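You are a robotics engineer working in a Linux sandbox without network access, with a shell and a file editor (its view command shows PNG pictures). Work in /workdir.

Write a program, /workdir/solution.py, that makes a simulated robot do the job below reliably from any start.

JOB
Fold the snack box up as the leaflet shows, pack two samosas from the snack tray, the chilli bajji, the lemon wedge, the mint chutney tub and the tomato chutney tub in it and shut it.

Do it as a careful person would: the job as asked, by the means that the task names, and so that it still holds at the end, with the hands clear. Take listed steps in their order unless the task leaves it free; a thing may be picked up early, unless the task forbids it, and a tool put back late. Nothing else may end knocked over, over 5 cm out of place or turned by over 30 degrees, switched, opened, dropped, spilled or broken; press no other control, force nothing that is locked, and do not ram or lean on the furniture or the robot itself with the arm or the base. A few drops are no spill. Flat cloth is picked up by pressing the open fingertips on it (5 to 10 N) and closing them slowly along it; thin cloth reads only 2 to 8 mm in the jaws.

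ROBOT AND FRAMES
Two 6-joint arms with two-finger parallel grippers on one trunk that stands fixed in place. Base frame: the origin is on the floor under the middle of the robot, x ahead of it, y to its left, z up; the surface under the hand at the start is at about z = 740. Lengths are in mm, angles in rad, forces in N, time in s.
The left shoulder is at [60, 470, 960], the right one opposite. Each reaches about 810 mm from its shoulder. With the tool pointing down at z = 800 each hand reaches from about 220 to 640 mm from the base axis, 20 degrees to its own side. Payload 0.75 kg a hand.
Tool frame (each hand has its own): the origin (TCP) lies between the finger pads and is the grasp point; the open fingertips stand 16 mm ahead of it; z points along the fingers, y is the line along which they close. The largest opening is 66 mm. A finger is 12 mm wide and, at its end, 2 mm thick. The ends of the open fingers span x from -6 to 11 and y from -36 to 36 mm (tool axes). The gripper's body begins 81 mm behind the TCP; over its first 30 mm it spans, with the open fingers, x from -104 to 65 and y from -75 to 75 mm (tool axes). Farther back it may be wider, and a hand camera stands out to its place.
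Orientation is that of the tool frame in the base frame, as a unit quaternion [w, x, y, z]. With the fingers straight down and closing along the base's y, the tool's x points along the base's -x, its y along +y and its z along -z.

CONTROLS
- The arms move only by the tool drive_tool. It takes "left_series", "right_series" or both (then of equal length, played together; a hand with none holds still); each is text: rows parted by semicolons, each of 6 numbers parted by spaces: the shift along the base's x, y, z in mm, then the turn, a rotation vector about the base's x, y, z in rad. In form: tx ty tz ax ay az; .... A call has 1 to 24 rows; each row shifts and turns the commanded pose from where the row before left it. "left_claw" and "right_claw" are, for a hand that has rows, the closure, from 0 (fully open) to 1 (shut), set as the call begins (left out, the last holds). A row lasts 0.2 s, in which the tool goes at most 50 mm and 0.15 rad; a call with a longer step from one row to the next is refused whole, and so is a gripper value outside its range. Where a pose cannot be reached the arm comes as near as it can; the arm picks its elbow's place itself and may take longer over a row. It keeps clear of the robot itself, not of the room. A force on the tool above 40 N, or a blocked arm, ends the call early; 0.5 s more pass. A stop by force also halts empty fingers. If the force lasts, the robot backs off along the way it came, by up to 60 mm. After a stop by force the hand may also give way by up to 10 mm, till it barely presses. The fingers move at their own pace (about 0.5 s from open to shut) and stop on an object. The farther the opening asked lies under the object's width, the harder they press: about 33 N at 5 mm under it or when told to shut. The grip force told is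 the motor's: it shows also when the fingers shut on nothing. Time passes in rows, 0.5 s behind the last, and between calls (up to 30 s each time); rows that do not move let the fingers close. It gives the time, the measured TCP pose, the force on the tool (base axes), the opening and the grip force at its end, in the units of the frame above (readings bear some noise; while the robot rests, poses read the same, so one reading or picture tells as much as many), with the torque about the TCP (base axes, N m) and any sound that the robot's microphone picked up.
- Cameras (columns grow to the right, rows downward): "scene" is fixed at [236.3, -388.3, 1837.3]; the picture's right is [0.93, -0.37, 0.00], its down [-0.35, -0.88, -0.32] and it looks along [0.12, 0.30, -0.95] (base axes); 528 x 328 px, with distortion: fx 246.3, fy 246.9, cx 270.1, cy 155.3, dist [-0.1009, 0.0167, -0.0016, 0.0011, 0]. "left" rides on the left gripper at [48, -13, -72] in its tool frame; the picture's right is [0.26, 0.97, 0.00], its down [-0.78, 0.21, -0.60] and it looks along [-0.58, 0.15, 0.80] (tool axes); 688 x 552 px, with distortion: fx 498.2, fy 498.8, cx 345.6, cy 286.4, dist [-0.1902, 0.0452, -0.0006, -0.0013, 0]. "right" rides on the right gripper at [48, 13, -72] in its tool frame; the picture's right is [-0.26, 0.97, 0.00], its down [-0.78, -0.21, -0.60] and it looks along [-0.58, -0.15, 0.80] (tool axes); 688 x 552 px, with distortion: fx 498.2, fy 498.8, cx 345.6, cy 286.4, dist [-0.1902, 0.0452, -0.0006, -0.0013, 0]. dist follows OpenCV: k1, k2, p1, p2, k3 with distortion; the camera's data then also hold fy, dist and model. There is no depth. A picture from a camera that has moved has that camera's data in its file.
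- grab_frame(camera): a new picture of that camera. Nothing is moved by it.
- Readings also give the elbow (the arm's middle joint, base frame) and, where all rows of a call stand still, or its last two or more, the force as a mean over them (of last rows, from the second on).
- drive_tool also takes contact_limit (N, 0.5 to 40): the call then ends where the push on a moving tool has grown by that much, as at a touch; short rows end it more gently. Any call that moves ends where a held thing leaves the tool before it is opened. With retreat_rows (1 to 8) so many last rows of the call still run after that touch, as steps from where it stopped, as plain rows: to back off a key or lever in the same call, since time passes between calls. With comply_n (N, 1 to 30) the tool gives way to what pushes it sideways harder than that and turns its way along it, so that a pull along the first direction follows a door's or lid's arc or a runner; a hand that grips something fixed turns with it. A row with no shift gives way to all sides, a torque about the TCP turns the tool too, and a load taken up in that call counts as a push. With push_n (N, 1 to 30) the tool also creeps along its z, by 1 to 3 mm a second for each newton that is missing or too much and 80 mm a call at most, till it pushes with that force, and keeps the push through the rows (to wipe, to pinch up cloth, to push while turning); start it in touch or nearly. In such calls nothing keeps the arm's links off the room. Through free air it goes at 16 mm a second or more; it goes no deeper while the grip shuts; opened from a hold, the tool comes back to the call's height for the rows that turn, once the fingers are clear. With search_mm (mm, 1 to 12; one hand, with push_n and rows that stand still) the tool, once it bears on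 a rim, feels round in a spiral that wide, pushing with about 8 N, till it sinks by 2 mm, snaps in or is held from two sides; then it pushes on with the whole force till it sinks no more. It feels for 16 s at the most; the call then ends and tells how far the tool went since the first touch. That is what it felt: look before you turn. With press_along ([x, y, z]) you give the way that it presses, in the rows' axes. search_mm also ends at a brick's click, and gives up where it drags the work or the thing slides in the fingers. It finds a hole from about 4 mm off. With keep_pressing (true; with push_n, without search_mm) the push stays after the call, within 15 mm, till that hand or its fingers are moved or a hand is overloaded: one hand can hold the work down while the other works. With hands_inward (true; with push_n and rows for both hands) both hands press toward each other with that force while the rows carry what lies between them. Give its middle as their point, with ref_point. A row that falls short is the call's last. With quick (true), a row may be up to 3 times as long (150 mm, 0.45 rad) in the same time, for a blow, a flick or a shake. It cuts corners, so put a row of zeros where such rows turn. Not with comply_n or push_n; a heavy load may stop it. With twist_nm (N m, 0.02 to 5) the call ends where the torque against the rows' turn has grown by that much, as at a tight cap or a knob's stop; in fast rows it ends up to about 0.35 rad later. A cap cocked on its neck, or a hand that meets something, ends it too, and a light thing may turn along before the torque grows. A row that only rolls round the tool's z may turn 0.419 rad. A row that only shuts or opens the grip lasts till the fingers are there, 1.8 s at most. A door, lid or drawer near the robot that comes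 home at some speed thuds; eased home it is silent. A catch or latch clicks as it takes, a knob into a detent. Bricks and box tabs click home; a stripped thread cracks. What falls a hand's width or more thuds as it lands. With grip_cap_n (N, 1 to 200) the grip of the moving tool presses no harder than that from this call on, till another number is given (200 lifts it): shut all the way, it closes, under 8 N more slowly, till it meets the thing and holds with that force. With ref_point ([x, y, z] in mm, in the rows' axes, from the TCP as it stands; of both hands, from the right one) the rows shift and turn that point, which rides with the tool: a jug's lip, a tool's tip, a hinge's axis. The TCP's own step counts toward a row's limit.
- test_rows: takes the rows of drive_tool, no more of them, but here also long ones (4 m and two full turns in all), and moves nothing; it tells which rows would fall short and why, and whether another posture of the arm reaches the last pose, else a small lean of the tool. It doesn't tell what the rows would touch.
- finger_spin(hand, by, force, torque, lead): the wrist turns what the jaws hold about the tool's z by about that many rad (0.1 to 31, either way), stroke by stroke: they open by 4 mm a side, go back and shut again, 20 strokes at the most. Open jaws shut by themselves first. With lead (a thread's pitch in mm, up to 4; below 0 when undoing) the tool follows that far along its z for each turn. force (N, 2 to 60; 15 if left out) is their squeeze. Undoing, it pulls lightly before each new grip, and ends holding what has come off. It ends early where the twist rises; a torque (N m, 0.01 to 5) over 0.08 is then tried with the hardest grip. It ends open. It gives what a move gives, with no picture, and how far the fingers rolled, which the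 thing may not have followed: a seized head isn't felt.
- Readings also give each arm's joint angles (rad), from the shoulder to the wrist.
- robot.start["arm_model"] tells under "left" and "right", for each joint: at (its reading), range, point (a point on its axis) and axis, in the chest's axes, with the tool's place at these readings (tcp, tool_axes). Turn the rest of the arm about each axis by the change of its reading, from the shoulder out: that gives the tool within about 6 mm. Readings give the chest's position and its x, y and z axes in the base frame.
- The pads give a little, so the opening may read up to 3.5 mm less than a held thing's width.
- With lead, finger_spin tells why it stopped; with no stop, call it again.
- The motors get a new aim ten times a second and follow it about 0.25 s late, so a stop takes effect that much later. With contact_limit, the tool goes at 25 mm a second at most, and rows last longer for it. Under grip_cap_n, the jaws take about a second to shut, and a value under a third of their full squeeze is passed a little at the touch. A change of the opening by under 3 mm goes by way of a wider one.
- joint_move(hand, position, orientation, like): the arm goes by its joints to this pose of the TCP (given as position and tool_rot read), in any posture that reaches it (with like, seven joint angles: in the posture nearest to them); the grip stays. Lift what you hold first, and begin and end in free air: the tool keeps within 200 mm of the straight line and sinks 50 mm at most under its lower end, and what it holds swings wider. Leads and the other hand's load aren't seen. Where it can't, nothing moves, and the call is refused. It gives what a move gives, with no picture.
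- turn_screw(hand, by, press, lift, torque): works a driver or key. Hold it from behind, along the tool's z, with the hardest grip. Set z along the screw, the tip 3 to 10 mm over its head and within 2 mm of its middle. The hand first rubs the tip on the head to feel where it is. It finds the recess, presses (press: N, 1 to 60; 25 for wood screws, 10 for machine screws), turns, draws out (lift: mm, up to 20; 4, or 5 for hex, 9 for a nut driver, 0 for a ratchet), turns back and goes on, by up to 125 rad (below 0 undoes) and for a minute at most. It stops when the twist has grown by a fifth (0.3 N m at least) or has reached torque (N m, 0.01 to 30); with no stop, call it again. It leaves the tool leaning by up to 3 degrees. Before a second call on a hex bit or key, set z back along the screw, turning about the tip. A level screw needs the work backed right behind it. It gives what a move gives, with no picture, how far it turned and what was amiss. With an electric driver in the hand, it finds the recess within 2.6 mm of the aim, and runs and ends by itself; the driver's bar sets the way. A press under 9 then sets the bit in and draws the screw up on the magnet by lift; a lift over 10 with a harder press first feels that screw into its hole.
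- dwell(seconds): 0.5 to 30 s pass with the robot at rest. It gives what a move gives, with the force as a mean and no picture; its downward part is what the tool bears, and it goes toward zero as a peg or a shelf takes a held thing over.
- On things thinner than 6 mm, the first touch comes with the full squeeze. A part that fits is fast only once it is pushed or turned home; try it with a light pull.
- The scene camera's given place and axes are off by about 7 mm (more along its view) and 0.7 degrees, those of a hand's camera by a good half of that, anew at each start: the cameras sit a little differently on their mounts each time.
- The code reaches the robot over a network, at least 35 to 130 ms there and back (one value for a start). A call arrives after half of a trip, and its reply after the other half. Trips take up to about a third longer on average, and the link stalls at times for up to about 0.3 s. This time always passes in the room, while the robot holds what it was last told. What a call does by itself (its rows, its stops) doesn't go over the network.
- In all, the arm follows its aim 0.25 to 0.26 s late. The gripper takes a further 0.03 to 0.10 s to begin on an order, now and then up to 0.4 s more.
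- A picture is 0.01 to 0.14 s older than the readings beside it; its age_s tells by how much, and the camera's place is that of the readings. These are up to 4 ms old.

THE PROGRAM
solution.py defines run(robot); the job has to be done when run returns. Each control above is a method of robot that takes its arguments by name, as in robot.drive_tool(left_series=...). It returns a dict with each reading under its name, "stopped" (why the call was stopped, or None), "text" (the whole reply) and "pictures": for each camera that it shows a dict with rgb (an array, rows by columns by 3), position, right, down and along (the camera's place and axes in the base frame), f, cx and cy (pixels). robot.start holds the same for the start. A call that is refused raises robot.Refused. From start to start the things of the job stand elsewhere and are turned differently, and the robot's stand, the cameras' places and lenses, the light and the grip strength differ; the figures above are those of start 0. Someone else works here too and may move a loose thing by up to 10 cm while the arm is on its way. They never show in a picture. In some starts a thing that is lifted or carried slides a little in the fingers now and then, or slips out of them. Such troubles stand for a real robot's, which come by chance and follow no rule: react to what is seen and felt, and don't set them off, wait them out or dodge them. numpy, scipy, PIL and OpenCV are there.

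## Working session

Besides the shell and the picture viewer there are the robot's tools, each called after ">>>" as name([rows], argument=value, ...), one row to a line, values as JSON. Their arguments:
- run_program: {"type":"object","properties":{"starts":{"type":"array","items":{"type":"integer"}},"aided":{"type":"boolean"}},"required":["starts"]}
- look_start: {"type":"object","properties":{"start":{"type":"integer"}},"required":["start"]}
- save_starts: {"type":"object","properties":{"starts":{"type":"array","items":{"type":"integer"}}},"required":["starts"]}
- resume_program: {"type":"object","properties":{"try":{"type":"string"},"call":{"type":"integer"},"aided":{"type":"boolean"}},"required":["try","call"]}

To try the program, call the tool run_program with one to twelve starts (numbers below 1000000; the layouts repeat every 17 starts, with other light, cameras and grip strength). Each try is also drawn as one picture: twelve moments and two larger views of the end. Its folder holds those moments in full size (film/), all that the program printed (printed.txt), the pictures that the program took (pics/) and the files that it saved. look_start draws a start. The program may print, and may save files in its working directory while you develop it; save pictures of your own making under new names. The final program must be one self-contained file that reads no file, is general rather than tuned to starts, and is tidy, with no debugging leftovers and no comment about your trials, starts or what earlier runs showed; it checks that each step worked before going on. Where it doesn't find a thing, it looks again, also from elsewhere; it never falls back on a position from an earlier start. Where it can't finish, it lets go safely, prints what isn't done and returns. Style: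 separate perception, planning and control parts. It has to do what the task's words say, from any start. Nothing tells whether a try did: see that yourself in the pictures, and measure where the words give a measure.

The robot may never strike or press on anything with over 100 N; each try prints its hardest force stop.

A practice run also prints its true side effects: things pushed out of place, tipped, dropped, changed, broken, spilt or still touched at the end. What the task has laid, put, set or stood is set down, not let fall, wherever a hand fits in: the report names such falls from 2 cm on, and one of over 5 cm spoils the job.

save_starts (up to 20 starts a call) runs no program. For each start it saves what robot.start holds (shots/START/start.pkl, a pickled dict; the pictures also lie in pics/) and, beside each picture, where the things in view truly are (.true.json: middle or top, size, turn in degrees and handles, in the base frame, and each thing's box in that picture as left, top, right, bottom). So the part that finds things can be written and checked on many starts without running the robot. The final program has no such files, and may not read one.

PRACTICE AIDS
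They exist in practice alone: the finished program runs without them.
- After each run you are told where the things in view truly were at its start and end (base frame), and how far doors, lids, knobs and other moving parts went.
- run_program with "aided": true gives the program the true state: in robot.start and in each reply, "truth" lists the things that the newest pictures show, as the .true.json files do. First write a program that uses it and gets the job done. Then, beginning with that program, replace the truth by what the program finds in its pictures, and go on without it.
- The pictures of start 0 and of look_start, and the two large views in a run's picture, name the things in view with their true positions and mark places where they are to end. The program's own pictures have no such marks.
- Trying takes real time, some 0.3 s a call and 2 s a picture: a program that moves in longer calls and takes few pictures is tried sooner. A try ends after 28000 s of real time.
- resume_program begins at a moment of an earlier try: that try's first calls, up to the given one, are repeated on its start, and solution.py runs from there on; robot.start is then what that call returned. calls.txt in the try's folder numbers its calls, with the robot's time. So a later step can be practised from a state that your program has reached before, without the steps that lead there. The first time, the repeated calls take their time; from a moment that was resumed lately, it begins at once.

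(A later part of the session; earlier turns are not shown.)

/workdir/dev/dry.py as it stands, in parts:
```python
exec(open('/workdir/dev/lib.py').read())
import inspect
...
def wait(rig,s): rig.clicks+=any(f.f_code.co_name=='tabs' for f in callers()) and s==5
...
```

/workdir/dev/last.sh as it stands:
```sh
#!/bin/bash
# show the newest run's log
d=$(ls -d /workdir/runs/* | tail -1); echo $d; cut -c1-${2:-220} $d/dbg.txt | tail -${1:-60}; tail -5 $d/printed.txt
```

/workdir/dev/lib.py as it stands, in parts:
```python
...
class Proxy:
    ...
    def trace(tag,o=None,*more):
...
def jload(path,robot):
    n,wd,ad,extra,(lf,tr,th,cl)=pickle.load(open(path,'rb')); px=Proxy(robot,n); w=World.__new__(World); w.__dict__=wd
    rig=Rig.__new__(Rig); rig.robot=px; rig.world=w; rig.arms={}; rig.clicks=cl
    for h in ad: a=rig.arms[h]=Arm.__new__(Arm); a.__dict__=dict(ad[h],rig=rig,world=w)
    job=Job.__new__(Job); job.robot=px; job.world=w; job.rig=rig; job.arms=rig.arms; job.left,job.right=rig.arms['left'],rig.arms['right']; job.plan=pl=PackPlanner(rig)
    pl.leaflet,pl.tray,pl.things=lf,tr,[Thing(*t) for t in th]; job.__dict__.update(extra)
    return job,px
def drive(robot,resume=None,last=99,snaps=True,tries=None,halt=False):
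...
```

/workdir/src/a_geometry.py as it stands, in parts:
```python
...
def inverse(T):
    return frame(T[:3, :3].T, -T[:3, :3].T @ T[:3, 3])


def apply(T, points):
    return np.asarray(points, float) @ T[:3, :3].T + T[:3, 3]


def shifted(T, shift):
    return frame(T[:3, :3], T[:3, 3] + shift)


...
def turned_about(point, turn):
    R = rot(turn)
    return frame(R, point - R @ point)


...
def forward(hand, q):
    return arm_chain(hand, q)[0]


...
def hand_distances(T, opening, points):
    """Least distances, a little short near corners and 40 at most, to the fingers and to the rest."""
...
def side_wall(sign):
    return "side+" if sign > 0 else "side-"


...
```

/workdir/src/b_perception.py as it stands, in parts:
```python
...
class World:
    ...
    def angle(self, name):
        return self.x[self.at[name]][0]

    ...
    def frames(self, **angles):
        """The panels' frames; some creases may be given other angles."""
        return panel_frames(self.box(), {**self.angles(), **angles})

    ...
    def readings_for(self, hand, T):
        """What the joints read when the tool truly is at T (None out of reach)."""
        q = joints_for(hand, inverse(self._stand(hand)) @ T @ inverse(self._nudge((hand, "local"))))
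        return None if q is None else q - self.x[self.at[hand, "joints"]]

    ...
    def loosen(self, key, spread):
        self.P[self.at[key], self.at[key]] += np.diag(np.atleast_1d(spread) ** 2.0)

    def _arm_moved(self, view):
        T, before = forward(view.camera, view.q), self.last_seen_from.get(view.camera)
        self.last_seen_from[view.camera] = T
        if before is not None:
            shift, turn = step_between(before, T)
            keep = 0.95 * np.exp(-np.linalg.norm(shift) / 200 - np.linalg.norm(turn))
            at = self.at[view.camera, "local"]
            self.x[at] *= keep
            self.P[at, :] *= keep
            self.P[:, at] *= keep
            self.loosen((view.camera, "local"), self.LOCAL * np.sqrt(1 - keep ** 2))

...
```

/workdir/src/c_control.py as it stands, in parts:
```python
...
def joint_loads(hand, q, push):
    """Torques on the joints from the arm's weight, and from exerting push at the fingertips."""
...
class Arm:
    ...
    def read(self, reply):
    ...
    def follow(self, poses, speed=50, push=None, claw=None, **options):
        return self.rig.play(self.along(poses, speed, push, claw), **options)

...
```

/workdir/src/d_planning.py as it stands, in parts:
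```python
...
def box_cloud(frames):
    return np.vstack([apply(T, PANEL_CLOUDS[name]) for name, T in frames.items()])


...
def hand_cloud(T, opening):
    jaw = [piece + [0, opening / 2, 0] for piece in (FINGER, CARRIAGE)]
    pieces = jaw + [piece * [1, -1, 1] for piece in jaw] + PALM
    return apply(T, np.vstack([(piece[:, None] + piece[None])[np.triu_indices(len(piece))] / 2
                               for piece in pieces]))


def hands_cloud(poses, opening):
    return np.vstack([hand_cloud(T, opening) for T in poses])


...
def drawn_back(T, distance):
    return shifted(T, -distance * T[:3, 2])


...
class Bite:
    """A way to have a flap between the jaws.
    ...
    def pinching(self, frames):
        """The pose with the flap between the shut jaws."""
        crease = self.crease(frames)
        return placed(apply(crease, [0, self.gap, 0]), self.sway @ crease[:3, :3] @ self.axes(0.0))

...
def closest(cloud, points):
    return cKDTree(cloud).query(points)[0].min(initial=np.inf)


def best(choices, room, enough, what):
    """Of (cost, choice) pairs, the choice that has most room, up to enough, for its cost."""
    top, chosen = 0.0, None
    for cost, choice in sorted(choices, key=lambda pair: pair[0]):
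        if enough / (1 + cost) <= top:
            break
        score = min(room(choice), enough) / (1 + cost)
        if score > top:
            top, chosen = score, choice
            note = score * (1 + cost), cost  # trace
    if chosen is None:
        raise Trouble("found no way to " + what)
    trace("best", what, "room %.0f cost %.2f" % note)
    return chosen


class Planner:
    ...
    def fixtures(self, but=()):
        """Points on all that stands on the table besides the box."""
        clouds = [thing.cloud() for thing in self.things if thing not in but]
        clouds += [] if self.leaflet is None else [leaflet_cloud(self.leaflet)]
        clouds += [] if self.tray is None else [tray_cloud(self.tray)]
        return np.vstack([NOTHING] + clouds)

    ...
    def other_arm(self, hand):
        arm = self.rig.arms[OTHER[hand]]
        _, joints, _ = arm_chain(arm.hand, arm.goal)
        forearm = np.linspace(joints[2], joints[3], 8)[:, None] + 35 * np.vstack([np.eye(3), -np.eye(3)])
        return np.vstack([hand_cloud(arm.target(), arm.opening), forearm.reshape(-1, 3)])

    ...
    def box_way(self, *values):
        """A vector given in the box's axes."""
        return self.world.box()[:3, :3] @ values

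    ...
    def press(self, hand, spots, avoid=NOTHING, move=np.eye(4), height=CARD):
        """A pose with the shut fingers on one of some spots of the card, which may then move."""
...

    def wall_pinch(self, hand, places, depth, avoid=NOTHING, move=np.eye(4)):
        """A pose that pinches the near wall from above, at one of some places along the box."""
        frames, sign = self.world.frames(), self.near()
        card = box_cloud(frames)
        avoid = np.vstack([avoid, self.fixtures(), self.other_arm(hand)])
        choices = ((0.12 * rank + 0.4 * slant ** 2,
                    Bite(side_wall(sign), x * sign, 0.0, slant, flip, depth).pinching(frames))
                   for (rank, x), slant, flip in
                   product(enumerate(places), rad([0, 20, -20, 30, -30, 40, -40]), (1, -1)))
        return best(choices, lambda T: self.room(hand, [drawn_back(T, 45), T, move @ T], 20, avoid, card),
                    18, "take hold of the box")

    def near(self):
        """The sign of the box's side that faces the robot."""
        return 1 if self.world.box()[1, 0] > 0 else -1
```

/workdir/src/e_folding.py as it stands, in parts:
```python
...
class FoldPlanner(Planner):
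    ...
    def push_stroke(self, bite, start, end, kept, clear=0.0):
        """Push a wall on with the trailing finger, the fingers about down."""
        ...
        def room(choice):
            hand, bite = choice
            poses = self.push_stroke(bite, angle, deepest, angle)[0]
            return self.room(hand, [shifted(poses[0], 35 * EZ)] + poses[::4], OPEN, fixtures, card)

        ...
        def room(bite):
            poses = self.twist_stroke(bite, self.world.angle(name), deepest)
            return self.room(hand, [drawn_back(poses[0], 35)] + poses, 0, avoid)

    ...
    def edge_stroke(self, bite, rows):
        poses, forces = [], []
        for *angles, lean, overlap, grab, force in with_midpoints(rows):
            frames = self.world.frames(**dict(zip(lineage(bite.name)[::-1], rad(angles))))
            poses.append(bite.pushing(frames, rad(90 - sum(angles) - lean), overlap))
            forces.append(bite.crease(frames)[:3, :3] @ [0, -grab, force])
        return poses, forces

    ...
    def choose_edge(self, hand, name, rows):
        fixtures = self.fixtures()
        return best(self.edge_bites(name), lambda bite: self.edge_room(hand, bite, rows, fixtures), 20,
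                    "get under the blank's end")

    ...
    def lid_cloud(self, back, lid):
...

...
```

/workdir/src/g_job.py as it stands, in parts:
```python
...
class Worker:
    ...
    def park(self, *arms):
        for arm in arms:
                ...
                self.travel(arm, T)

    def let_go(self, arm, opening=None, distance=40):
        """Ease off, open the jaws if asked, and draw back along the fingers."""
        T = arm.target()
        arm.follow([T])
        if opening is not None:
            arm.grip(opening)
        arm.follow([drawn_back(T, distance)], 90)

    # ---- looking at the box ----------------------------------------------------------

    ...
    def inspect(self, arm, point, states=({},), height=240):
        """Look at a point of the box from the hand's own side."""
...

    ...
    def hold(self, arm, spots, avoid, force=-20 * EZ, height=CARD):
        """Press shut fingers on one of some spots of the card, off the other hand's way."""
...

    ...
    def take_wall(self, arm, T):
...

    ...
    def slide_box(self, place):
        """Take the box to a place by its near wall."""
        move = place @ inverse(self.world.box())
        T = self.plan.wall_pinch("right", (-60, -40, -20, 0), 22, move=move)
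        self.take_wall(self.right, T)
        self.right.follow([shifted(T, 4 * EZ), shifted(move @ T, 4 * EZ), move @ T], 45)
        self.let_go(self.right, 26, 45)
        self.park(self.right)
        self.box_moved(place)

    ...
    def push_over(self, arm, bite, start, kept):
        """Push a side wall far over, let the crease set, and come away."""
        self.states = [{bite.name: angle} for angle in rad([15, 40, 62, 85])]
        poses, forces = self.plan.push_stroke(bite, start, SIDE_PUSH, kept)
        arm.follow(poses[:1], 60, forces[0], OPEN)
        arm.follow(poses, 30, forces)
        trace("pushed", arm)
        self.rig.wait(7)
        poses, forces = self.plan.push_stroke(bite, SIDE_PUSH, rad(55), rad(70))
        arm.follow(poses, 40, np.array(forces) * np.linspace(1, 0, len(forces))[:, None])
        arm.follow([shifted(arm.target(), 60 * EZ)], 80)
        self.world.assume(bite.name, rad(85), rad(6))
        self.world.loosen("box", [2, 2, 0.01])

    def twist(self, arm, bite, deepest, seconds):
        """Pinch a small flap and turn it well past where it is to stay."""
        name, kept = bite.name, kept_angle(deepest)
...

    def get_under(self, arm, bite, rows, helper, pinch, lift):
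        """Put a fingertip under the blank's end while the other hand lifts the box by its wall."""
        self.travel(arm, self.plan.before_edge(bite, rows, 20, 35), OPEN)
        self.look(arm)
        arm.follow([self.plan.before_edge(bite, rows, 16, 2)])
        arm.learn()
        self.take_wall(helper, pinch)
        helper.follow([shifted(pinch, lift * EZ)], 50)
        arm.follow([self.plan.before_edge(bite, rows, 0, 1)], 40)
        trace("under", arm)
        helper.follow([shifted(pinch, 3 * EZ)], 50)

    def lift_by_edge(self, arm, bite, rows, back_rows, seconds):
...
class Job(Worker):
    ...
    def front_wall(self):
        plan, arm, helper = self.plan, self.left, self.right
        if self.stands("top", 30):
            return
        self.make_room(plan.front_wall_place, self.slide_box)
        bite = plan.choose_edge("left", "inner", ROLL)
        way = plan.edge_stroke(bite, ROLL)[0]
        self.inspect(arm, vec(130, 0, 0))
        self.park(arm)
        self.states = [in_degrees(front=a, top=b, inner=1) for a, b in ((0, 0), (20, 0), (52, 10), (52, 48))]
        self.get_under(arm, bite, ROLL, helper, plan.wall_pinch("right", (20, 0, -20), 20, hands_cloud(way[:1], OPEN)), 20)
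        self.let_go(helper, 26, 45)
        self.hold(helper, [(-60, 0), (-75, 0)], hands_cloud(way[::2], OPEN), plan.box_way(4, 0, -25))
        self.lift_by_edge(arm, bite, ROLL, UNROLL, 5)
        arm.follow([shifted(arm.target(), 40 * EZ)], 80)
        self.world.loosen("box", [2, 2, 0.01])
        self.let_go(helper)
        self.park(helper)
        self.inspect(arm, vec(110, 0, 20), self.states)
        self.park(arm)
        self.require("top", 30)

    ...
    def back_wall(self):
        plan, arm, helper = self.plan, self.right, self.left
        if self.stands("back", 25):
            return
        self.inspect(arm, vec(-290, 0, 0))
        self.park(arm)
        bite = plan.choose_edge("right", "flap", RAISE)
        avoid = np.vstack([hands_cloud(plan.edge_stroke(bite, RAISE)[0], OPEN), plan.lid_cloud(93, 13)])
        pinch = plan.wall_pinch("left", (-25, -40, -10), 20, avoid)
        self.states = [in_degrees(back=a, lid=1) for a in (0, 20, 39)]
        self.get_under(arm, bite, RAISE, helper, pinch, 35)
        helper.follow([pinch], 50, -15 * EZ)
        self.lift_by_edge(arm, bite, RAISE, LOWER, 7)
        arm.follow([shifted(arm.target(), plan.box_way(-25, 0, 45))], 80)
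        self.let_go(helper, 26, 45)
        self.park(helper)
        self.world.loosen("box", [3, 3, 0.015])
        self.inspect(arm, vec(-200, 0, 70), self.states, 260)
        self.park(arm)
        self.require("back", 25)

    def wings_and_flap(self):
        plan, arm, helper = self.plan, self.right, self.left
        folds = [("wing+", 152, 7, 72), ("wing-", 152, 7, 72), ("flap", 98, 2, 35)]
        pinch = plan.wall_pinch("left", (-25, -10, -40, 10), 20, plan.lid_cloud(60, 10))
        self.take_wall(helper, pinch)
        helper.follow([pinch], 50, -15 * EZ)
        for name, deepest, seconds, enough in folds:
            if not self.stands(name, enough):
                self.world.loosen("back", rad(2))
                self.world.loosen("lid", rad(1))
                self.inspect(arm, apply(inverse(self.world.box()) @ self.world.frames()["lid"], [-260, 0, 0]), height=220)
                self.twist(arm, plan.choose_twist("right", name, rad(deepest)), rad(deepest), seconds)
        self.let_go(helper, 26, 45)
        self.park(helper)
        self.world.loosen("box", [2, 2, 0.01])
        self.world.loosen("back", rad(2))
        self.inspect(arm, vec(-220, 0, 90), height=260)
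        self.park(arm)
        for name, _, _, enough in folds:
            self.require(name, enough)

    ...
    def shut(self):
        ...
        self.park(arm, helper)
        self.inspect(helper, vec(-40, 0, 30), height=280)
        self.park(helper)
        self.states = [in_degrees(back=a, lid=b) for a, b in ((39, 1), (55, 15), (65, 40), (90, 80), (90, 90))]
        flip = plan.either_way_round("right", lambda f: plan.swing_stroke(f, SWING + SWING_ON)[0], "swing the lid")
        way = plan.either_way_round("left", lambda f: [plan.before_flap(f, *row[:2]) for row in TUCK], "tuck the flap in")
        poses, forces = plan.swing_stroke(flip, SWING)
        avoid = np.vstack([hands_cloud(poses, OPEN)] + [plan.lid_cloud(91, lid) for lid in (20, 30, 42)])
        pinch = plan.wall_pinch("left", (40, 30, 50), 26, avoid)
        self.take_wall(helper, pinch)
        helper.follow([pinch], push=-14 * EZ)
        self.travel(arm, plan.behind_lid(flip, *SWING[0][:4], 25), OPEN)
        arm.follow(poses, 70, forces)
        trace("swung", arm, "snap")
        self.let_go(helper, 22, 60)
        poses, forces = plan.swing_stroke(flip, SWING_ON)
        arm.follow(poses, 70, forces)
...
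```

```bash
cd /workdir; cat > /tmp/t.py <<'E'
exec(open('/workdir/dev/lib.py').read())
class R: start={}; Refused=KeyError
os.chdir('/tmp'); job,px=jload('/workdir/runs/043_start8/s05.pkl',R()); plan=job.plan; w=job.world; trace=lambda *a:None
bite = plan.choose_edge("left", "inner", ROLL); way, forces = plan.edge_stroke(bite, ROLL); print(bite.flip,bite.slant)
B=w.box()
def aim(h,T,push):
    q=w.readings_for(h,T); weight,load=joint_loads(h,q,push); return forward(h,q-SAG*weight-load/STIFFNESS),forward(h,q)
def dist(A,oa,Bq,ob): return min(*hand_distances(A,oa,hand_cloud(Bq,ob)),*hand_distances(Bq,ob,hand_cloud(A,oa)))
def caps(A,Bq):
    a=np.linspace(apply(A,[0,0,-60]),apply(A,[0,0,-200]),15); b=np.linspace(apply(Bq,[0,0,-60]),apply(Bq,[0,0,-200]),15); return closest(a,b)
def show(name,up,push):
    ra,rq=aim('right',up,push); print(name,'aim off',(ra-rq)[:3,3])
    for k in (12,13,14,16,20,22):
        la,lq=aim('left',way[k],forces[k]); print('  ',k,'true %.0f read %.0f aims %.0f aimL-readR %.0f | axes true %.0f read %.0f aims %.0f'%(dist(way[k],66,up,2),dist(lq,66,rq,2),dist(la,66,ra,2),dist(la,66,rq,2),caps(way[k],up),caps(lq,rq),caps(la,ra)))
pinch=plan.wall_pinch("right", (0, -15, -30, -45), 20, hands_cloud(way[::2], OPEN))
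pv=apply(B,PANELS['side+'].pivot)
def upr(pinch):
    up=turned_about(pv,B[:3,0]*(rad(91)-w.angle('side+')))@pinch; return turned_about(apply(up,TIP),B[:3,0]*rad(6))@up
print((inverse(B)@pinch).round(2)*100,(inverse(B)@way[14]).round(2)*100)
show('pinch',upr(pinch),-22*EZ+plan.box_way(5,0,0))
show('press',plan.press('right',[(-60, 0), (-75, 0)], hands_cloud(way[::2], OPEN)),plan.box_way(4, 0, -25))
for x in (-30,-45,-60):
  for sl in (25,-25,40,-40):
    for fl in (1,-1):
        T=upr(Bite('side+',x,0.0,rad(sl),fl,20).pinching(w.frames())); q=w.readings_for('right',T)
        if q is None: continue
        ra,rq=aim('right',T,-22*EZ+plan.box_way(5,0,0)); 
        print(x,sl,fl,'room %.0f'%plan.room('right',[T],20,NOTHING,box_cloud(w.frames())),'true %.0f aims %.0f axes %.0f'%tuple(np.min([(dist(way[k],66,T,2),dist(aim('left',way[k],forces[k])[0],66,ra,2),caps(aim('left',way[k],forces[k])[0],ra)) for k in (14,18,22)],0)))
E
python3 /tmp/t.py; grep -l "other arm" runs/*/dbg.txt
```

```text
-1 0.0
[[   94.     0.    34.  -876.]
 [    8.   -97.   -22. 10463.]
 [   33.    24.   -91.  3432.]
 [    0.     0.     0.   100.]] [[  -0.  100.   -0. 2908.]
 [ 100.   -0.    0. -350.]
 [   0.   -0. -100. 9031.]
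 [   0.    0.    0.  100.]]
pinch aim off [-10.5  -4.8 -14.5]
   12 true 11 read 1 aims 6 aimL-readR -2 | axes true 124 read 122 aims 113
   13 true 4 read 0 aims 7 aimL-readR -3 | axes true 119 read 117 aims 113
   14 true -3 read 0 aims 8 aimL-readR -2 | axes true 115 read 113 aims 113
   16 true 4 read 0 aims 12 aimL-readR -1 | axes true 120 read 118 aims 126
   20 true -10 read -8 aims 8 aimL-readR -2 | axes true 109 read 108 aims 127
   22 true -8 read -7 aims 10 aimL-readR 1 | axes true 109 read 108 aims 134
press aim off [-14.8  -5.9 -20.3]
   12 true 40 read 38 aims 40 aimL-readR 36 | axes true 187 read 184 aims 191
   13 true 36 read 33 aims 35 aimL-readR 32 | axes true 180 read 177 aims 186
   14 true 32 read 28 aims 29 aimL-readR 28 | axes true 173 read 169 aims 181
   16 true 35 read 33 aims 39 aimL-readR 34 | axes true 180 read 176 aims 191
   20 true 22 read 16 aims 28 aimL-readR 24 | axes true 158 read 153 aims 174
   22 true 23 read 17 aims 31 aimL-readR 27 | axes true 156 read 152 aims 177
-30 25 1 room 31 true 12 aims 18 axes 142
-30 25 -1 room 36 true -9 aims 1 axes 136
-30 -25 1 room -20 true -17 aims -9 axes 96
-30 40 1 room 7 true 25 aims 40 axes 170
-30 40 -1 room 0 true 13 aims 4 axes 163
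-45 25 1 room 33 true 23 aims 30 axes 152
-45 25 -1 room 35 true -7 aims 1 axes 146
-45 -25 1 room 0 true -17 aims -10 axes 90
-45 -25 -1 room -6 true -17 aims -9 axes 92
-45 40 1 room 10 true 33 aims 40 axes 180
-45 40 -1 room 11 true 23 aims 13 axes 173
-60 25 1 room 33 true 29 aims 35 axes 163
-60 25 -1 room 34 true 3 aims 2 axes 157
-60 -25 1 room 10 true -17 aims -10 axes 86
-60 -25 -1 room 6 true -17 aims -11 axes 87
-60 40 1 room 11 true 36 aims 40 axes 190
-60 40 -1 room 16 true 26 aims 25 axes 183
runs/038_start8/dbg.txt
runs/044_start8/dbg.txt
```

```bash
cd /workdir; python3 - <<'E'
p='src/d_planning.py'; s=open(p).read()
a=s.index('    def wall_pinch'); b=s.index('    def near(self)')
s=s[:a]+'''    def wall_pinch(self, hand, places, depth, avoid=NOTHING, move=np.eye(4)):
        """Poses that pinch the near wall at one of some places: as it stands, and held upright."""
        sign, card = self.near(), box_cloud(self.world.frames())
        stances = self.world.frames(), self.world.frames(**{side_wall(sign): rad(92)})
        avoid = np.vstack([avoid, self.fixtures(), self.other_arm(hand)])

        def choices():
            for (rank, x), slant, flip in product(enumerate(places), rad([0, 20, -20, 30, -30, 40, -40]), (1, -1)):
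                bite = Bite(side_wall(sign), x * sign, 0.0, slant, flip, depth)
                yield 0.12 * rank + 0.4 * slant ** 2, [bite.pinching(frames) for frames in stances]

        return best(choices(), lambda Ts: self.room(hand, [drawn_back(Ts[0], 45), *Ts, move @ Ts[1]], 20, avoid, card),
                    26, "take hold of the box")

'''+s[b:]
open(p,'w').write(s)
p='src/g_job.py'; s=open(p).read()
s=s.replace('''        T = self.plan.wall_pinch("right", (-60, -40, -20, 0), 22, move=move)
        self.take_wall(self.right, T)''','''        first, T = self.plan.wall_pinch("right", (-60, -40, -20, 0), 22, move=move)
        self.take_wall(self.right, first)''')
s=s.replace('''    def get_under(self, arm, bite, rows, helper, pinch, lift):''','''    def get_under(self, arm, bite, rows, helper, pinches, lift, force):''')
s=s.replace('''        self.take_wall(helper, pinch)
        helper.follow([shifted(pinch, lift * EZ)], 50)''','''        self.take_wall(helper, pinches[0])
        helper.follow([shifted(pinches[0], lift * EZ)], 50)''').replace('''        helper.follow([shifted(pinch, 3 * EZ)], 50)
''','''        helper.follow([shifted(pinches[0], 3 * EZ), pinches[1], pinches[1]], 50, [0 * force, 0.2 * force, force])
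        trace("hold", helper)
''')
s=s.replace('''        self.get_under(arm, bite, ROLL, helper, plan.wall_pinch("right", (20, 0, -20), 20, hands_cloud(way[:1], OPEN)), 20)
        self.let_go(helper, 26, 45)
        self.hold(helper, [(-60, 0), (-75, 0)], hands_cloud(way[::2], OPEN), plan.box_way(4, 0, -25))
''','''        pinches = plan.wall_pinch("right", (-40, -55, -68), 20, hands_cloud(way[::2], OPEN))
        self.get_under(arm, bite, ROLL, helper, pinches, 24, plan.box_way(3, 0, -22))
''').replace('''        self.world.loosen("box", [2, 2, 0.01])
        self.let_go(helper)
        self.park(helper)
        self.inspect(arm, vec(110, 0, 20), self.states)''','''        self.let_go(helper, 26, 45)
        self.park(helper)
        self.inspect(arm, vec(110, 0, 20), self.states)''')
s=s.replace('''        pinch = plan.wall_pinch("left", (-25, -40, -10), 20, avoid)''','''        pinches = plan.wall_pinch("left", (-25, -40, -10), 20, avoid)''').replace('''        self.get_under(arm, bite, RAISE, helper, pinch, 35)
        helper.follow([pinch], 50, -15 * EZ)
''','''        self.get_under(arm, bite, RAISE, helper, pinches, 35, -15 * EZ)
''')
s=s.replace('plan.wall_pinch("left", (-25, -10, -40, 10), 20, plan.lid_cloud(60, 10))','plan.wall_pinch("left", (-25, -10, -40, 10), 20, plan.lid_cloud(60, 10))[0]').replace('plan.wall_pinch("left", (40, 30, 50), 26, avoid)','plan.wall_pinch("left", (40, 30, 50), 26, avoid)[0]')
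# the box and its loose walls may shift a little whenever a hand lets go
s=s.replace('''        arm.follow([drawn_back(T, distance)], 90)
''','''        arm.follow([drawn_back(T, distance)], 90)
        self.world.jostle()
''')
for l in ('        self.world.loosen("box", [2, 2, 0.01])\n','        self.world.loosen("box", [3, 3, 0.015])\n','        self.world.loosen("back", rad(2))\n        self.inspect(arm, vec(-220','                self.world.loosen("back", rad(2))\n                self.world.loosen("lid", rad(1))\n'):
    assert l in s,l
    s=s.replace(l,'        self.inspect(arm, vec(-220' if 'inspect' in l else '')
s=s.replace("        self.rig.wait(7)\n        poses, forces = self.plan.push_stroke(bite, SIDE_PUSH","        self.rig.wait(12)\n        poses, forces = self.plan.push_stroke(bite, SIDE_PUSH")
open(p,'w').write(s)
p='src/b_perception.py'; s=open(p).read()
s=s.replace('''    def _arm_moved(self, view):''','''    def jostle(self):
        """The box has been handled: it and its loose panels may have shifted a little."""
        self.loosen("box", [1.5, 1.5, 0.008])
        for name in CREASES:
            self.loosen(name, rad(1.5 if 0.1 < abs(self.angle(name)) else 0.3))

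    def _arm_moved(self, view):''')
open(p,'w').write(s)
E
cat > solution.py <<'E'
exec(open('/workdir/dev/lib.py').read())
def run(robot): drive(robot, resume=('043',5), halt=True)
E
```

```text
(no output)
```

>>> resume_program(try="043_start8", call=155, aided=true)

```text
start 8: the program ran to its end; ended at 1292 s after 383 calls; force stops 0; side effects: none; picture: runs/045_start8/film.png
truly, at the start (base frame, mm): snack box middle [422.0, 31.0, 741.0], turned 177.0 degrees; samosa middle [569.0, 425.0, 762.0], turned 92.0 degrees; snack box inside top [422.0, 29.0, 743.0], turned 177.0 degrees; samosa middle [505.0, 446.0, 762.0], turned 152.0 degrees; chilli bajji middle [412.0, 405.0, 756.0], turned -178.0 degrees; lemon wedge middle [405.0, 462.0, 755.0], turned -168.0 degrees; mint chutney tub middle [642.0, -427.0, 755.0], turned 151.0 degrees; tomato chutney tub middle [315.0, -388.0, 755.0], turned 179.0 degrees; snack box right back ear middle [295.0, -83.0, 741.0], turned to 0.0 degrees (shut 90.0, open 0.0); snack box back wall middle [415.0, -90.0, 741.0], turned to -0.0 degrees (shut 90.0, open 0.0); snack box right lid wing middle [298.0, -203.0, 741.0], turned to 0.0 degrees (shut 90.0, open 0.0); snack box lid middle [409.0, -205.0, 741.0], turned to 0.0 degrees (shut 90.0, open 0.0); snack box right side middle [301.0, 37.0, 741.0], turned to 0.0 degrees (shut 90.0, open 0.0); snack box left back ear middle [536.0, -96.0, 741.0], turned to 0.0 degrees (shut 90.0, open 0.0); snack box left lid wing middle [520.0, -214.0, 741.0], turned to 0.0 degrees (shut 90.0, open 0.0); snack box left side middle [542.0, 24.0, 741.0], turned to 0.0 degrees (shut 90.0, open 0.0)
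truly, at the end (base frame, mm): snack box middle [405.0, 77.0, 741.0], turned 178.0 degrees; samosa middle [448.0, 114.0, 761.0], turned -151.0 degrees; snack box inside top [405.0, 75.0, 743.0], turned 178.0 degrees; samosa middle [376.0, 129.0, 761.0], turned -31.0 degrees; chilli bajji middle [431.0, 74.0, 755.0], turned -2.0 degrees; lemon wedge middle [349.0, 76.0, 754.0], turned -3.0 degrees; mint chutney tub middle [431.0, 18.0, 758.0], turned -117.0 degrees; tomato chutney tub middle [363.0, 15.0, 758.0], turned 127.0 degrees; snack box wall top middle [407.0, 171.0, 789.0], turned to 90.6 degrees (shut 90.0, open 0.0); snack box inner wall middle [407.0, 167.0, 766.0], turned to 88.5 degrees (shut 90.0, open 0.0); snack box front wall middle [407.0, 174.0, 766.0], turned to 89.4 degrees (shut 90.0, open 0.0); snack box right front ear middle [340.0, 172.0, 766.0], turned to 89.6 degrees (shut 90.0, open 0.0); snack box right side middle [308.0, 80.0, 766.0], turned to 89.2 degrees (shut 90.0, open 0.0); snack box left side middle [501.0, 75.0, 766.0], turned to 90.4 degrees (shut 90.0, open 0.0); snack box right lid wing middle [307.0, -77.0, 868.0], turned to 85.1 degrees (shut 90.0, open 0.0); snack box right back ear middle [332.0, -15.0, 766.0], turned to 88.7 degrees (shut 90.0, open 0.0)
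truly, parts that move: snack box right back ear turns from 90 (shut) to 0 (open) degrees: 0 at the start, -1 to 150.1 on the way, 88.7 at the end; snack box back wall turns from 90 (shut) to 0 (open) degrees: -0 at the start, -2 to 90.6 on the way, 43.8 at the end; snack box right lid wing turns from 90 (shut) to 0 (open) degrees: 0 at the start, -0.2 to 144.3 on the way, 85.1 at the end; snack box lid turns from 90 (shut) to 0 (open) degrees: 0 at the start, -4.3 to 41.3 on the way, 20 at the end; snack box right side turns from 90 (shut) to 0 (open) degrees: 0 at the start, 0 to 92.1 on the way, 89.2 at the end; snack box left back ear turns from 90 (shut) to 0 (open) degrees: 0 at the start, -1.7 to 149 on the way, 88.2 at the end; snack box left lid wing turns from 90 (shut) to 0 (open) degrees: 0 at the start, 0 to 143.4 on the way, 80.9 at the end; snack box left side turns from 90 (shut) to 0 (open) degrees: 0 at the start, 0 to 91.6 on the way, 90.4 at the end
```

```bash
cd /workdir; dev/last.sh 230 200 | grep -v "best look"
```

```text
/workdir/runs/045_start8
[155] ==== STEP 5 fold the front wall up and over wall 0 cpu 0
[155] best make room for the work room 9 cost 0.00
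[155] best get under the blank's end room 20 cost 0.00
[157] look l 114/128 at 388 18 89 err -2.4 -1.5 0.4 side+=76 fear+=90 side-=79 fear-=91 | Rfear=88 Lfear=88 Rside=77 Lside=81
[158] best take hold of the box room 5 cost 0.05
[160] look l 36/41 at 388 18 89 err -2.6 -1.4 0.4  | 
[164] pinch r [-39. 100.  21.] lag [-0.5  1.1 -0. ] ex [-1.  1.  1.] w 1.6 sq 32
[166] under l [161.   2.  22.] lag [-0.7 -1.6  0.8] ex [ 0.  0. -1.] w 65.8 sq 0
[167] hold r [-41.  97.  21.] lag [ 1.8 -0.7  0.8] ex [  3.   0. -21.] w 1.6 sq 33
[169] lifted l [34. -1. 40.] lag [-7.   1.1 -1.6] ex [  1.  -2. -12.] w 65.3 sq 0
[178] look l 107/127 at 389 18 88 err -2.7 0.1 -0.2 f=56 top=52 inner=3 | inner=12 top=56 f=48 Rside=80
[179] ==== STEP 6 turn the inner wall down wall 103 cpu 3
[179] best reach the front wall room 40 cost 0.00
[179] best hold the box down room 20 cost 0.29
[182] hold r [-60.   1.   4.] lag [ 0.  -1.3 -0.1] ex [  1.  -0. -20.] w 0.0 sq 26
[184] look l 70/83 at 388 19 88 err -1.4 -0.5 -0.1 top=55 inner=5 | 
[186] turn l [161.  -1.  79.] lag [-0.1  0.9 -1. ] ex [ 0.  1. -0.] w 52.1 sq 0
[187] turn l [109.   1.  76.] lag [ 0.8 -0.6 -0. ] ex [ 0.  1. -0.] w 51.8 sq 0
[188] turn l [84.  1. 62.] lag [-1.4 -0.8  0.2] ex [-1. -1. -4.] w 51.8 sq 0
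[189] turn l [84.  1. 50.] lag [-4.  -0.8  0.1] ex [-0. -1. -7.] w 51.9 sq 0
[190] turn l [83.  1. 44.] lag [-2.3 -0.5 -5.9] ex [ -2.  -4. -20.] w 51.6 sq 0
[191] turn l [81.  0. 42.] lag [  3.   -0.2 -15.3] ex [ -3.  -6. -26.] w 46.0 sq 0
[192] turn l [78.  0. 36.] lag [  6.8  -0.1 -14.5] ex [  0.  -4. -19.] w 36.8 sq 3
[193] turn l [89. -1. 19.] lag [-1.2  1.4 -1.7] ex [ 3.  0. -2.] w 27.6 sq 1
[194] turn l [87. -1. 20.] lag [ 4.5  1.2 -3.7] ex [3. 0. 0.] w 21.7 sq 10
[195] turn l [88. -2. 21.] lag [ 5.8  1.6 -5.4] ex [ 2.  1. -1.] w 16.4 sq 9
[196] doubled l [90. -2. 21.] lag [ 3.9  1.7 -5.4] ex [ 1.  0. -4.] w 10.8 sq 31
[201] look l 55/90 at 389 15 88 err -5.2 -0.5 -0.5 f=88 top=70 inner=109 | top=70 Rside=88 Lside=88 f=90 inner=108
[206] ==== STEP 7 press the inner wall's tabs home wall 178 cpu 4
[206] best reach the front wall room 40 cost 0.00
[206] best press on the front wall room 40 cost 0.00
[206] best hold the box down room 20 cost 0.29
[209] hold r [-61.   1.   4.] lag [ 0.6 -1.4  0.2] ex [ -3.   0. -22.] w 0.0 sq 26
[211] look l 72/83 at 391 15 88 err -5.0 -1.5 -0.7 side+=84 | 
[215] outward l [111.   0.  10.] lag [-5.7 -0.   5. ] ex [15.  1. -4.] w 39.0 sq 11
[216] snap | inner=106 top=74
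[223]    ! heard: click, click
[224] latch l [90.  1. 50.] lag [-1.1 -0.5 -0.3] ex [ -0.   0. -26.] w 0.1 sq 26
[225] snap | top=91 inner=88
[232] ==== STEP 8 turn the back ears in wall 275 cpu 5
[232] best make room for the work room 9 cost 0.33
[232] bring [390.  20.] 90.0
[232] best take hold of the box room 26 cost 0.00
[235] pinch r [-60.  96.  23.] lag [-0.   0.6  0.9] ex [-2.  1.  3.] w 1.8 sq 34
[242] look l 159/168 at 391 21 89 err -4.2 0.3 -0.1 top=90 inner=90 side+=88 side-=87 | Rside=91
[245] look r 115/119 at 392 22 89 err -3.3 -0.4 0.0  | 
[246] best make room for the work room 9 cost 0.33
[246] bring [390.  20.] 90.0
[246] best take hold of the box room 26 cost 0.00
[249] pinch r [-60.  97.  23.] lag [ 0.5 -0.   0.1] ex [-1.  1.  1.] w 1.9 sq 33
[256] look l 161/170 at 390 19 90 err -3.5 -0.3 0.5  | Lfear=90
[259] look r 115/120 at 390 20 90 err -3.2 -0.1 0.5 lid=-2 | 
[260] best make room for the work room 9 cost 0.33
[260] bring [390.  20.] 90.0
[260] best take hold of the box room 26 cost 0.00
[263] pinch r [-61.  97.  23.] lag [0.7 0.4 0.4] ex [-0.  0.  1.] w 1.6 sq 33
[270] look l 162/173 at 390 20 90 err -3.2 -0.2 0.3  | 
[273] look r 117/121 at 390 20 90 err -3.0 -0.2 0.3  | 
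[274] best turn the back ear room 25 cost 0.00
[274] best hold the box down room 20 cost 0.32
[276] hold l [92.  1. 53.] lag [-1.3 -1.1 -1. ] ex [ -1.  -0. -17.] w 0.0 sq 26
[278] look r 99/109 at 391 23 90 err -0.4 -0.9 0.5 f=90 inner=87 b=3 side-=85 | tilt 1
[282] pinch r [-127.   97.   31.] lag [1.  1.1 1.2] ex [-1.  2.  2.] w 1.9 sq 33
[284] pinch r [-64.  81.  32.] lag [-1.   0.3  0.4] ex [-1.  0.  1.] w 1.8 sq 33
[293] best turn the back ear room 18 cost 0.56
[293] best hold the box down room 20 cost 0.12
[295] hold l [93.  2. 50.] lag [-1.7 -1.5  2. ] ex [  0.   0. -14.] w 0.0 sq 25
[297] look r 105/112 at 390 22 89 err -1.4 -0.1 0.2 fear+=93 bear+=90 fear-=89 | tilt 1
[300] pinch r [-125.  -98.   32.] lag [-1.6 -1.2  0. ] ex [ 1. -1. -1.] w 2.0 sq 33
[302] pinch r [-64. -80.  30.] lag [-0.3 -2.9  3.1] ex [-0. -0.  2.] w 2.3 sq 33
[313] look r 102/108 at 388 21 89 err -2.7 -0.6 0.1 side-=88 bear-=87 | Lbear=88 Rbear=89 Lside=92
[314] ==== STEP 9 fold the back wall up wall 504 cpu 7
[316] look r 127/131 at 388 20 89 err -4.1 -0.3 -0.1  | 
[317] best get under the blank's end room 20 cost 0.10
[317] best take hold of the box room 25 cost 0.29
[319] look r 56/57 at 388 20 89 err -4.0 -0.0 -0.1  | 
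[323] pinch l [-11.  97.  21.] lag [ 0.8 -0.2 -0. ] ex [ 1. -0. -0.] w 1.7 sq 33
[325] under r [-332.  -20.   24.] lag [ 0.1 -0.1  0.7] ex [-1.  1.  1.] w 65.3 sq 0
[326] hold l [-9. 96. 21.] lag [-1.2 -0.8  0.3] ex [ -0.  -0. -15.] w 1.8 sq 33
[329] lifted r [ -5. -17. 261.] lag [-2.6 -3.4  0.5] ex [-2.  2.  1.] w 65.7 sq 0
[339] look r 164/169 at 390 19 89 err -5.0 0.9 -0.0 b=39 lid=2 fear-=92 | flap=1 lid=3 b=37
[340] ==== STEP 10 fold the lid's wings and flap in wall 599 cpu 9
[340] best take hold of the box room 26 cost 0.00
[343] pinch l [-22.  98.  20.] lag [-2.5 -0.7  1.9] ex [0. 0. 2.] w 1.8 sq 33
[346] look r 106/134 at 389 19 89 err -4.9 0.3 0.1 bear+=87 | tilt 1
[346] best turn the wing room 19 cost 0.35
[349] pinch r [-249.  119.  128.] lag [-0.3  0.   0.9] ex [-2.  2. -0.] w 1.8 sq 33
[351] pinch r [-244.   72.  136.] lag [ 2.3 -4.1  2.7] ex [ 2. -2.  3.] w 2.8 sq 33
[359] look r 141/157 at 389 20 89 err -4.7 0.5 -0.0 f=93 inner=85 b=37 flap=-5 wing+=91 fear-=96 wing-=3 | Rside=89 flap=-8
[359] best turn the wing room 25 cost 0.35
[363] pinch r [-256. -119.  120.] lag [-0.4 -0.2  1.2] ex [-0.  0.  1.] w 1.8 sq 33
[365] pinch r [-252.  -71.  129.] lag [3.1 2.5 1.1] ex [-1.  4. -1.] w 2.7 sq 33
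[373] look r 111/141 at 388 21 90 err -5.9 0.7 -0.6 b=34 wing+=88 wing-=92 | Rside=91 b=33 tilt 1
[373] best turn the flap room 25 cost 0.00
[376] pinch r [-303.    2.  137.] lag [-0.2 -1.7  1.1] ex [ 0. -1. -1.] w 1.8 sq 33
[377] pinch r [-275.    1.  142.] lag [-2.7 -1.   1.3] ex [-1.  1.  2.] w 1.9 sq 33
[388] look r 148/164 at 391 16 90 err -5.4 1.8 0.3 lid=-0 flap=52 fear+=96 wing+=85 wing-=87 | flap=53 lid=0 Rwing=85 Lwing=85
[389] ==== STEP 11 pack a samosa wall 814 cpu 11
[389] best move the samosa room 7 cost 0.00
[391] things l sam 495 451 m0.4
[391] best move the samosa room 7 cost 0.00
[391] best carry the samosa room 12 cost 1.45
[396] gripped l [441. -96.   4.] lag [ 0.3 -0.7 -0.7] ex [ 0. -0. -3.] w 49.5 sq 8
[398] carried l [ 45. -34.  74.] lag [ 0.5 -0.1  1.1] ex [2. 2. 2.] w 49.5 sq 8
[400] down l [ 45. -33.   3.] lag [ 0.3 -1.3  0.1] ex [ 1.  1. -1.] w 49.5 sq 8
[406] things l sam 431 61 m0.4
[406] ==== STEP 12 pack a samosa wall 849 cpu 12
[406] best move the samosa room 7 cost 0.25
[408] things l sam 561 426 m0.4, chi 399 405 m0.5
[408] best move the samosa room 7 cost 0.26
[408] best carry the samosa room 12 cost 2.49
[415] gripped l [ 405. -165.    4.] lag [-0.4 -0.3 -0.5] ex [ 0.  0. -2.] w 50.1 sq 8
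[418] carried l [45. 39. 75.] lag [ 0.  -0.5 -0. ] ex [-0. -0. -0.] w 50.0 sq 7
[420] down l [45. 40.  3.] lag [ 0.2 -0.7  0.3] ex [ 1.  1. -0.] w 50.0 sq 8
[426] things l sam 430 61 m0.4, sam 359 64 m0.4
[426] ==== STEP 13 pack a chilli bajji wall 890 cpu 13
[426] best move the chilli bajji room 6 cost 0.09
[428] things l chi 394 407 m0.7, lem 388 464 m0.4/0.8
[428] best move the chilli bajji room 6 cost 0.09
[428] best carry the chilli bajji room 12 cost 2.19
[432] gripped l [389.   7.   6.] lag [ 0.2 -1.1  1.2] ex [-0. -1.  1.] w 26.6 sq 8
[435] carried l [ -5. -34.  78.] lag [-0.3 -0.2 -0.1] ex [0. 0. 0.] w 25.4 sq 9
[437] down l [ -4. -31.   4.] lag [-0.6 -2.4  2.3] ex [3. 2. 1.] w 25.4 sq 9
[442] things l sam 430 61 m0.4, sam 359 63 m0.4, chi 417 16 m0.7
[442] ==== STEP 14 pack a lemon wedge wall 922 cpu 14
[442] best move the lemon wedge room 7 cost 0.00
[444] things l lem 388 462 m0.4
[444] best move the lemon wedge room 7 cost 0.04
[444] best carry the lemon wedge room 8 cost 2.08
[449] gripped l [445.  11.   4.] lag [ 0.7 -0.5 -0.7] ex [ 0. -0. -4.] w 22.3 sq 8
[452] carried l [-6. 51. 74.] lag [ 1.1 -1.   0.8] ex [2. 1. 2.] w 21.8 sq 7
[454] down l [-5. 52.  3.] lag [-0.4 -1.9 -0.1] ex [-0. -1. -2.] w 21.8 sq 7
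[459] things l lem 338 13 m0.3, sam 359 62 m0.3, sam 430 60 m0.4, chi 417 16 m0.7
[459] ==== STEP 15 pack a mint chutney tub wall 955 cpu 15
[460] best move the mint chutney tub room 7 cost 0.00
[462] things r min 632 -422 m0.6
[462] best move the mint chutney tub room 7 cost 0.02
[462] best carry the mint chutney tub room 12 cost 2.82
[467] gripped r [-435. -244.    4.] lag [-0.  -2.9  4.4] ex [ 0. -2.  1.] w 44.3 sq 7
[470] carried r [-56. -34.  82.] lag [-0.1 -1.2  1.4] ex [ 0. -0.  1.] w 44.3 sq 7
[472] down r [-58. -31.   5.] lag [ 1.6 -3.6  5.4] ex [ 0. -0.  2.] w 44.3 sq 6
[477] things r sam 360 64 m0.4, lem 341 14 m1.6, min 425 -38 m1.6
[477] ==== STEP 16 pack a tomato chutney tub wall 985 cpu 17
[477] best move the tomato chutney tub room 7 cost 0.09
[479] things r tom 303 -386 m0.7
[479] best move the tomato chutney tub room 7 cost 0.27
[479] best carry the tomato chutney tub room 12 cost 3.44
[483] gripped r [-401.   86.    7.] lag [ 0.2 -2.1  2. ] ex [-1.  0.  7.] w 45.3 sq 8
[486] carried r [-54.  35.  82.] lag [ 1.  -0.2  1.8] ex [-2.  2.  3.] w 45.3 sq 8
[488] down r [-54.  37.  10.] lag [ 0.9 -2.2  1.6] ex [ 0. -0. -1.] w 45.3 sq 8
[493] things r sam 360 64 m0.4, tom 354 -43 m0.4, min 425 -38 m1.6
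[493] ==== STEP 17 shut the lid wall 1015 cpu 18
[496] look l 96/105 at 392 16 89 err -2.7 0.8 -0.3 f=90 top=76 inner=99 b=36 side+=87 bear-=83 wing-=84 | Rside=89
[497] best swing the lid room 35 cost 0.00
[497] best tuck the flap in room 40 cost 0.00
[497] best take hold of the box room 12 cost 0.43
[500] pinch l [46. 97. 32.] lag [ 4.2  1.6 -4.6] ex [10.  6.  1.] w 2.3 sq 33
[504] swung r [-31.   1. 138.] lag [ 0.9 -1.3  3.4] ex [-1.  1. -0.] w 65.8 sq 0
[505] snap | lid=41 tilt 1
[510] nested r [-83.  -9.  56.] lag [ 3.   8.7 -5.8] ex [ 4. -0. -9.] w 58.2 sq 2
[511] snap | b=91 Lbear=91 Rbear=90
[512] tuck l [108.  -2. 137.] lag [-0.4  0.9  0.1] ex [-0.  0. -0.] w 0.0 sq 26
[513] snap | Lwing=81
[514] tuck l [ 95.   1. 115.] lag [ 0.  -0.6  0.4] ex [ 1.  1. -2.] w 0.0 sq 26
[515] snap | lid=39
[516] tuck l [90.  3. 95.] lag [ 4.5 -3.2 -0.8] ex [ 2.  2. -0.] w 0.0 sq 26
[517] snap | lid=36
[518] tuck l [83.  6. 84.] lag [ 6.5 -6.3 -0.7] ex [-1. -1. -2.] w 0.0 sq 26
[519] snap | lid=34
[520] tuck l [75.  8. 72.] lag [ 9.5 -8.2 -0.8] ex [ 0. -0. -1.] w 0.0 sq 26
[521] snap | 
[522] tuck l [76.  8. 60.] lag [ 9.6 -8.1 -1.6] ex [ 1.  1. -1.] w 0.0 sq 26
[523] snap | lid=32
[524] tuck l [78.  9. 49.] lag [ 8.4 -9.4 -0. ] ex [-0. -0. -0.] w 0.0 sq 25
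[525] snap | 
[530] pressed l [73.  5. 42.] lag [-3.4 -4.9  8.6] ex [2. 1. 1.] w 0.0 sq 26
[531] snap | Lbear=90 lid=25
[538] look l 35/71 at 392 16 89 err -65.6 -2.5 0.7 b=55 lid=15 flap=89 wing+=89 wing-=89 | Rbear=89
[538] CRASH Traceback (most recent call last):
  File "<string>", line 85, in drive
  File "/workdir/src/g_job.py", line 673, in shut
    self.inspect(helper, vec(40, 0, 45), self.states)
    ~~~~~~~~~~~~^^^^^^^^^^^^^^^^^^^^^^^^^^^^^^^^^^^^^
  File "/workdir/src/g_job.py", line 77, in inspect
    raise Trouble("the box does not look as expected")
<run_path>.Trouble: the box does not look as expected
```

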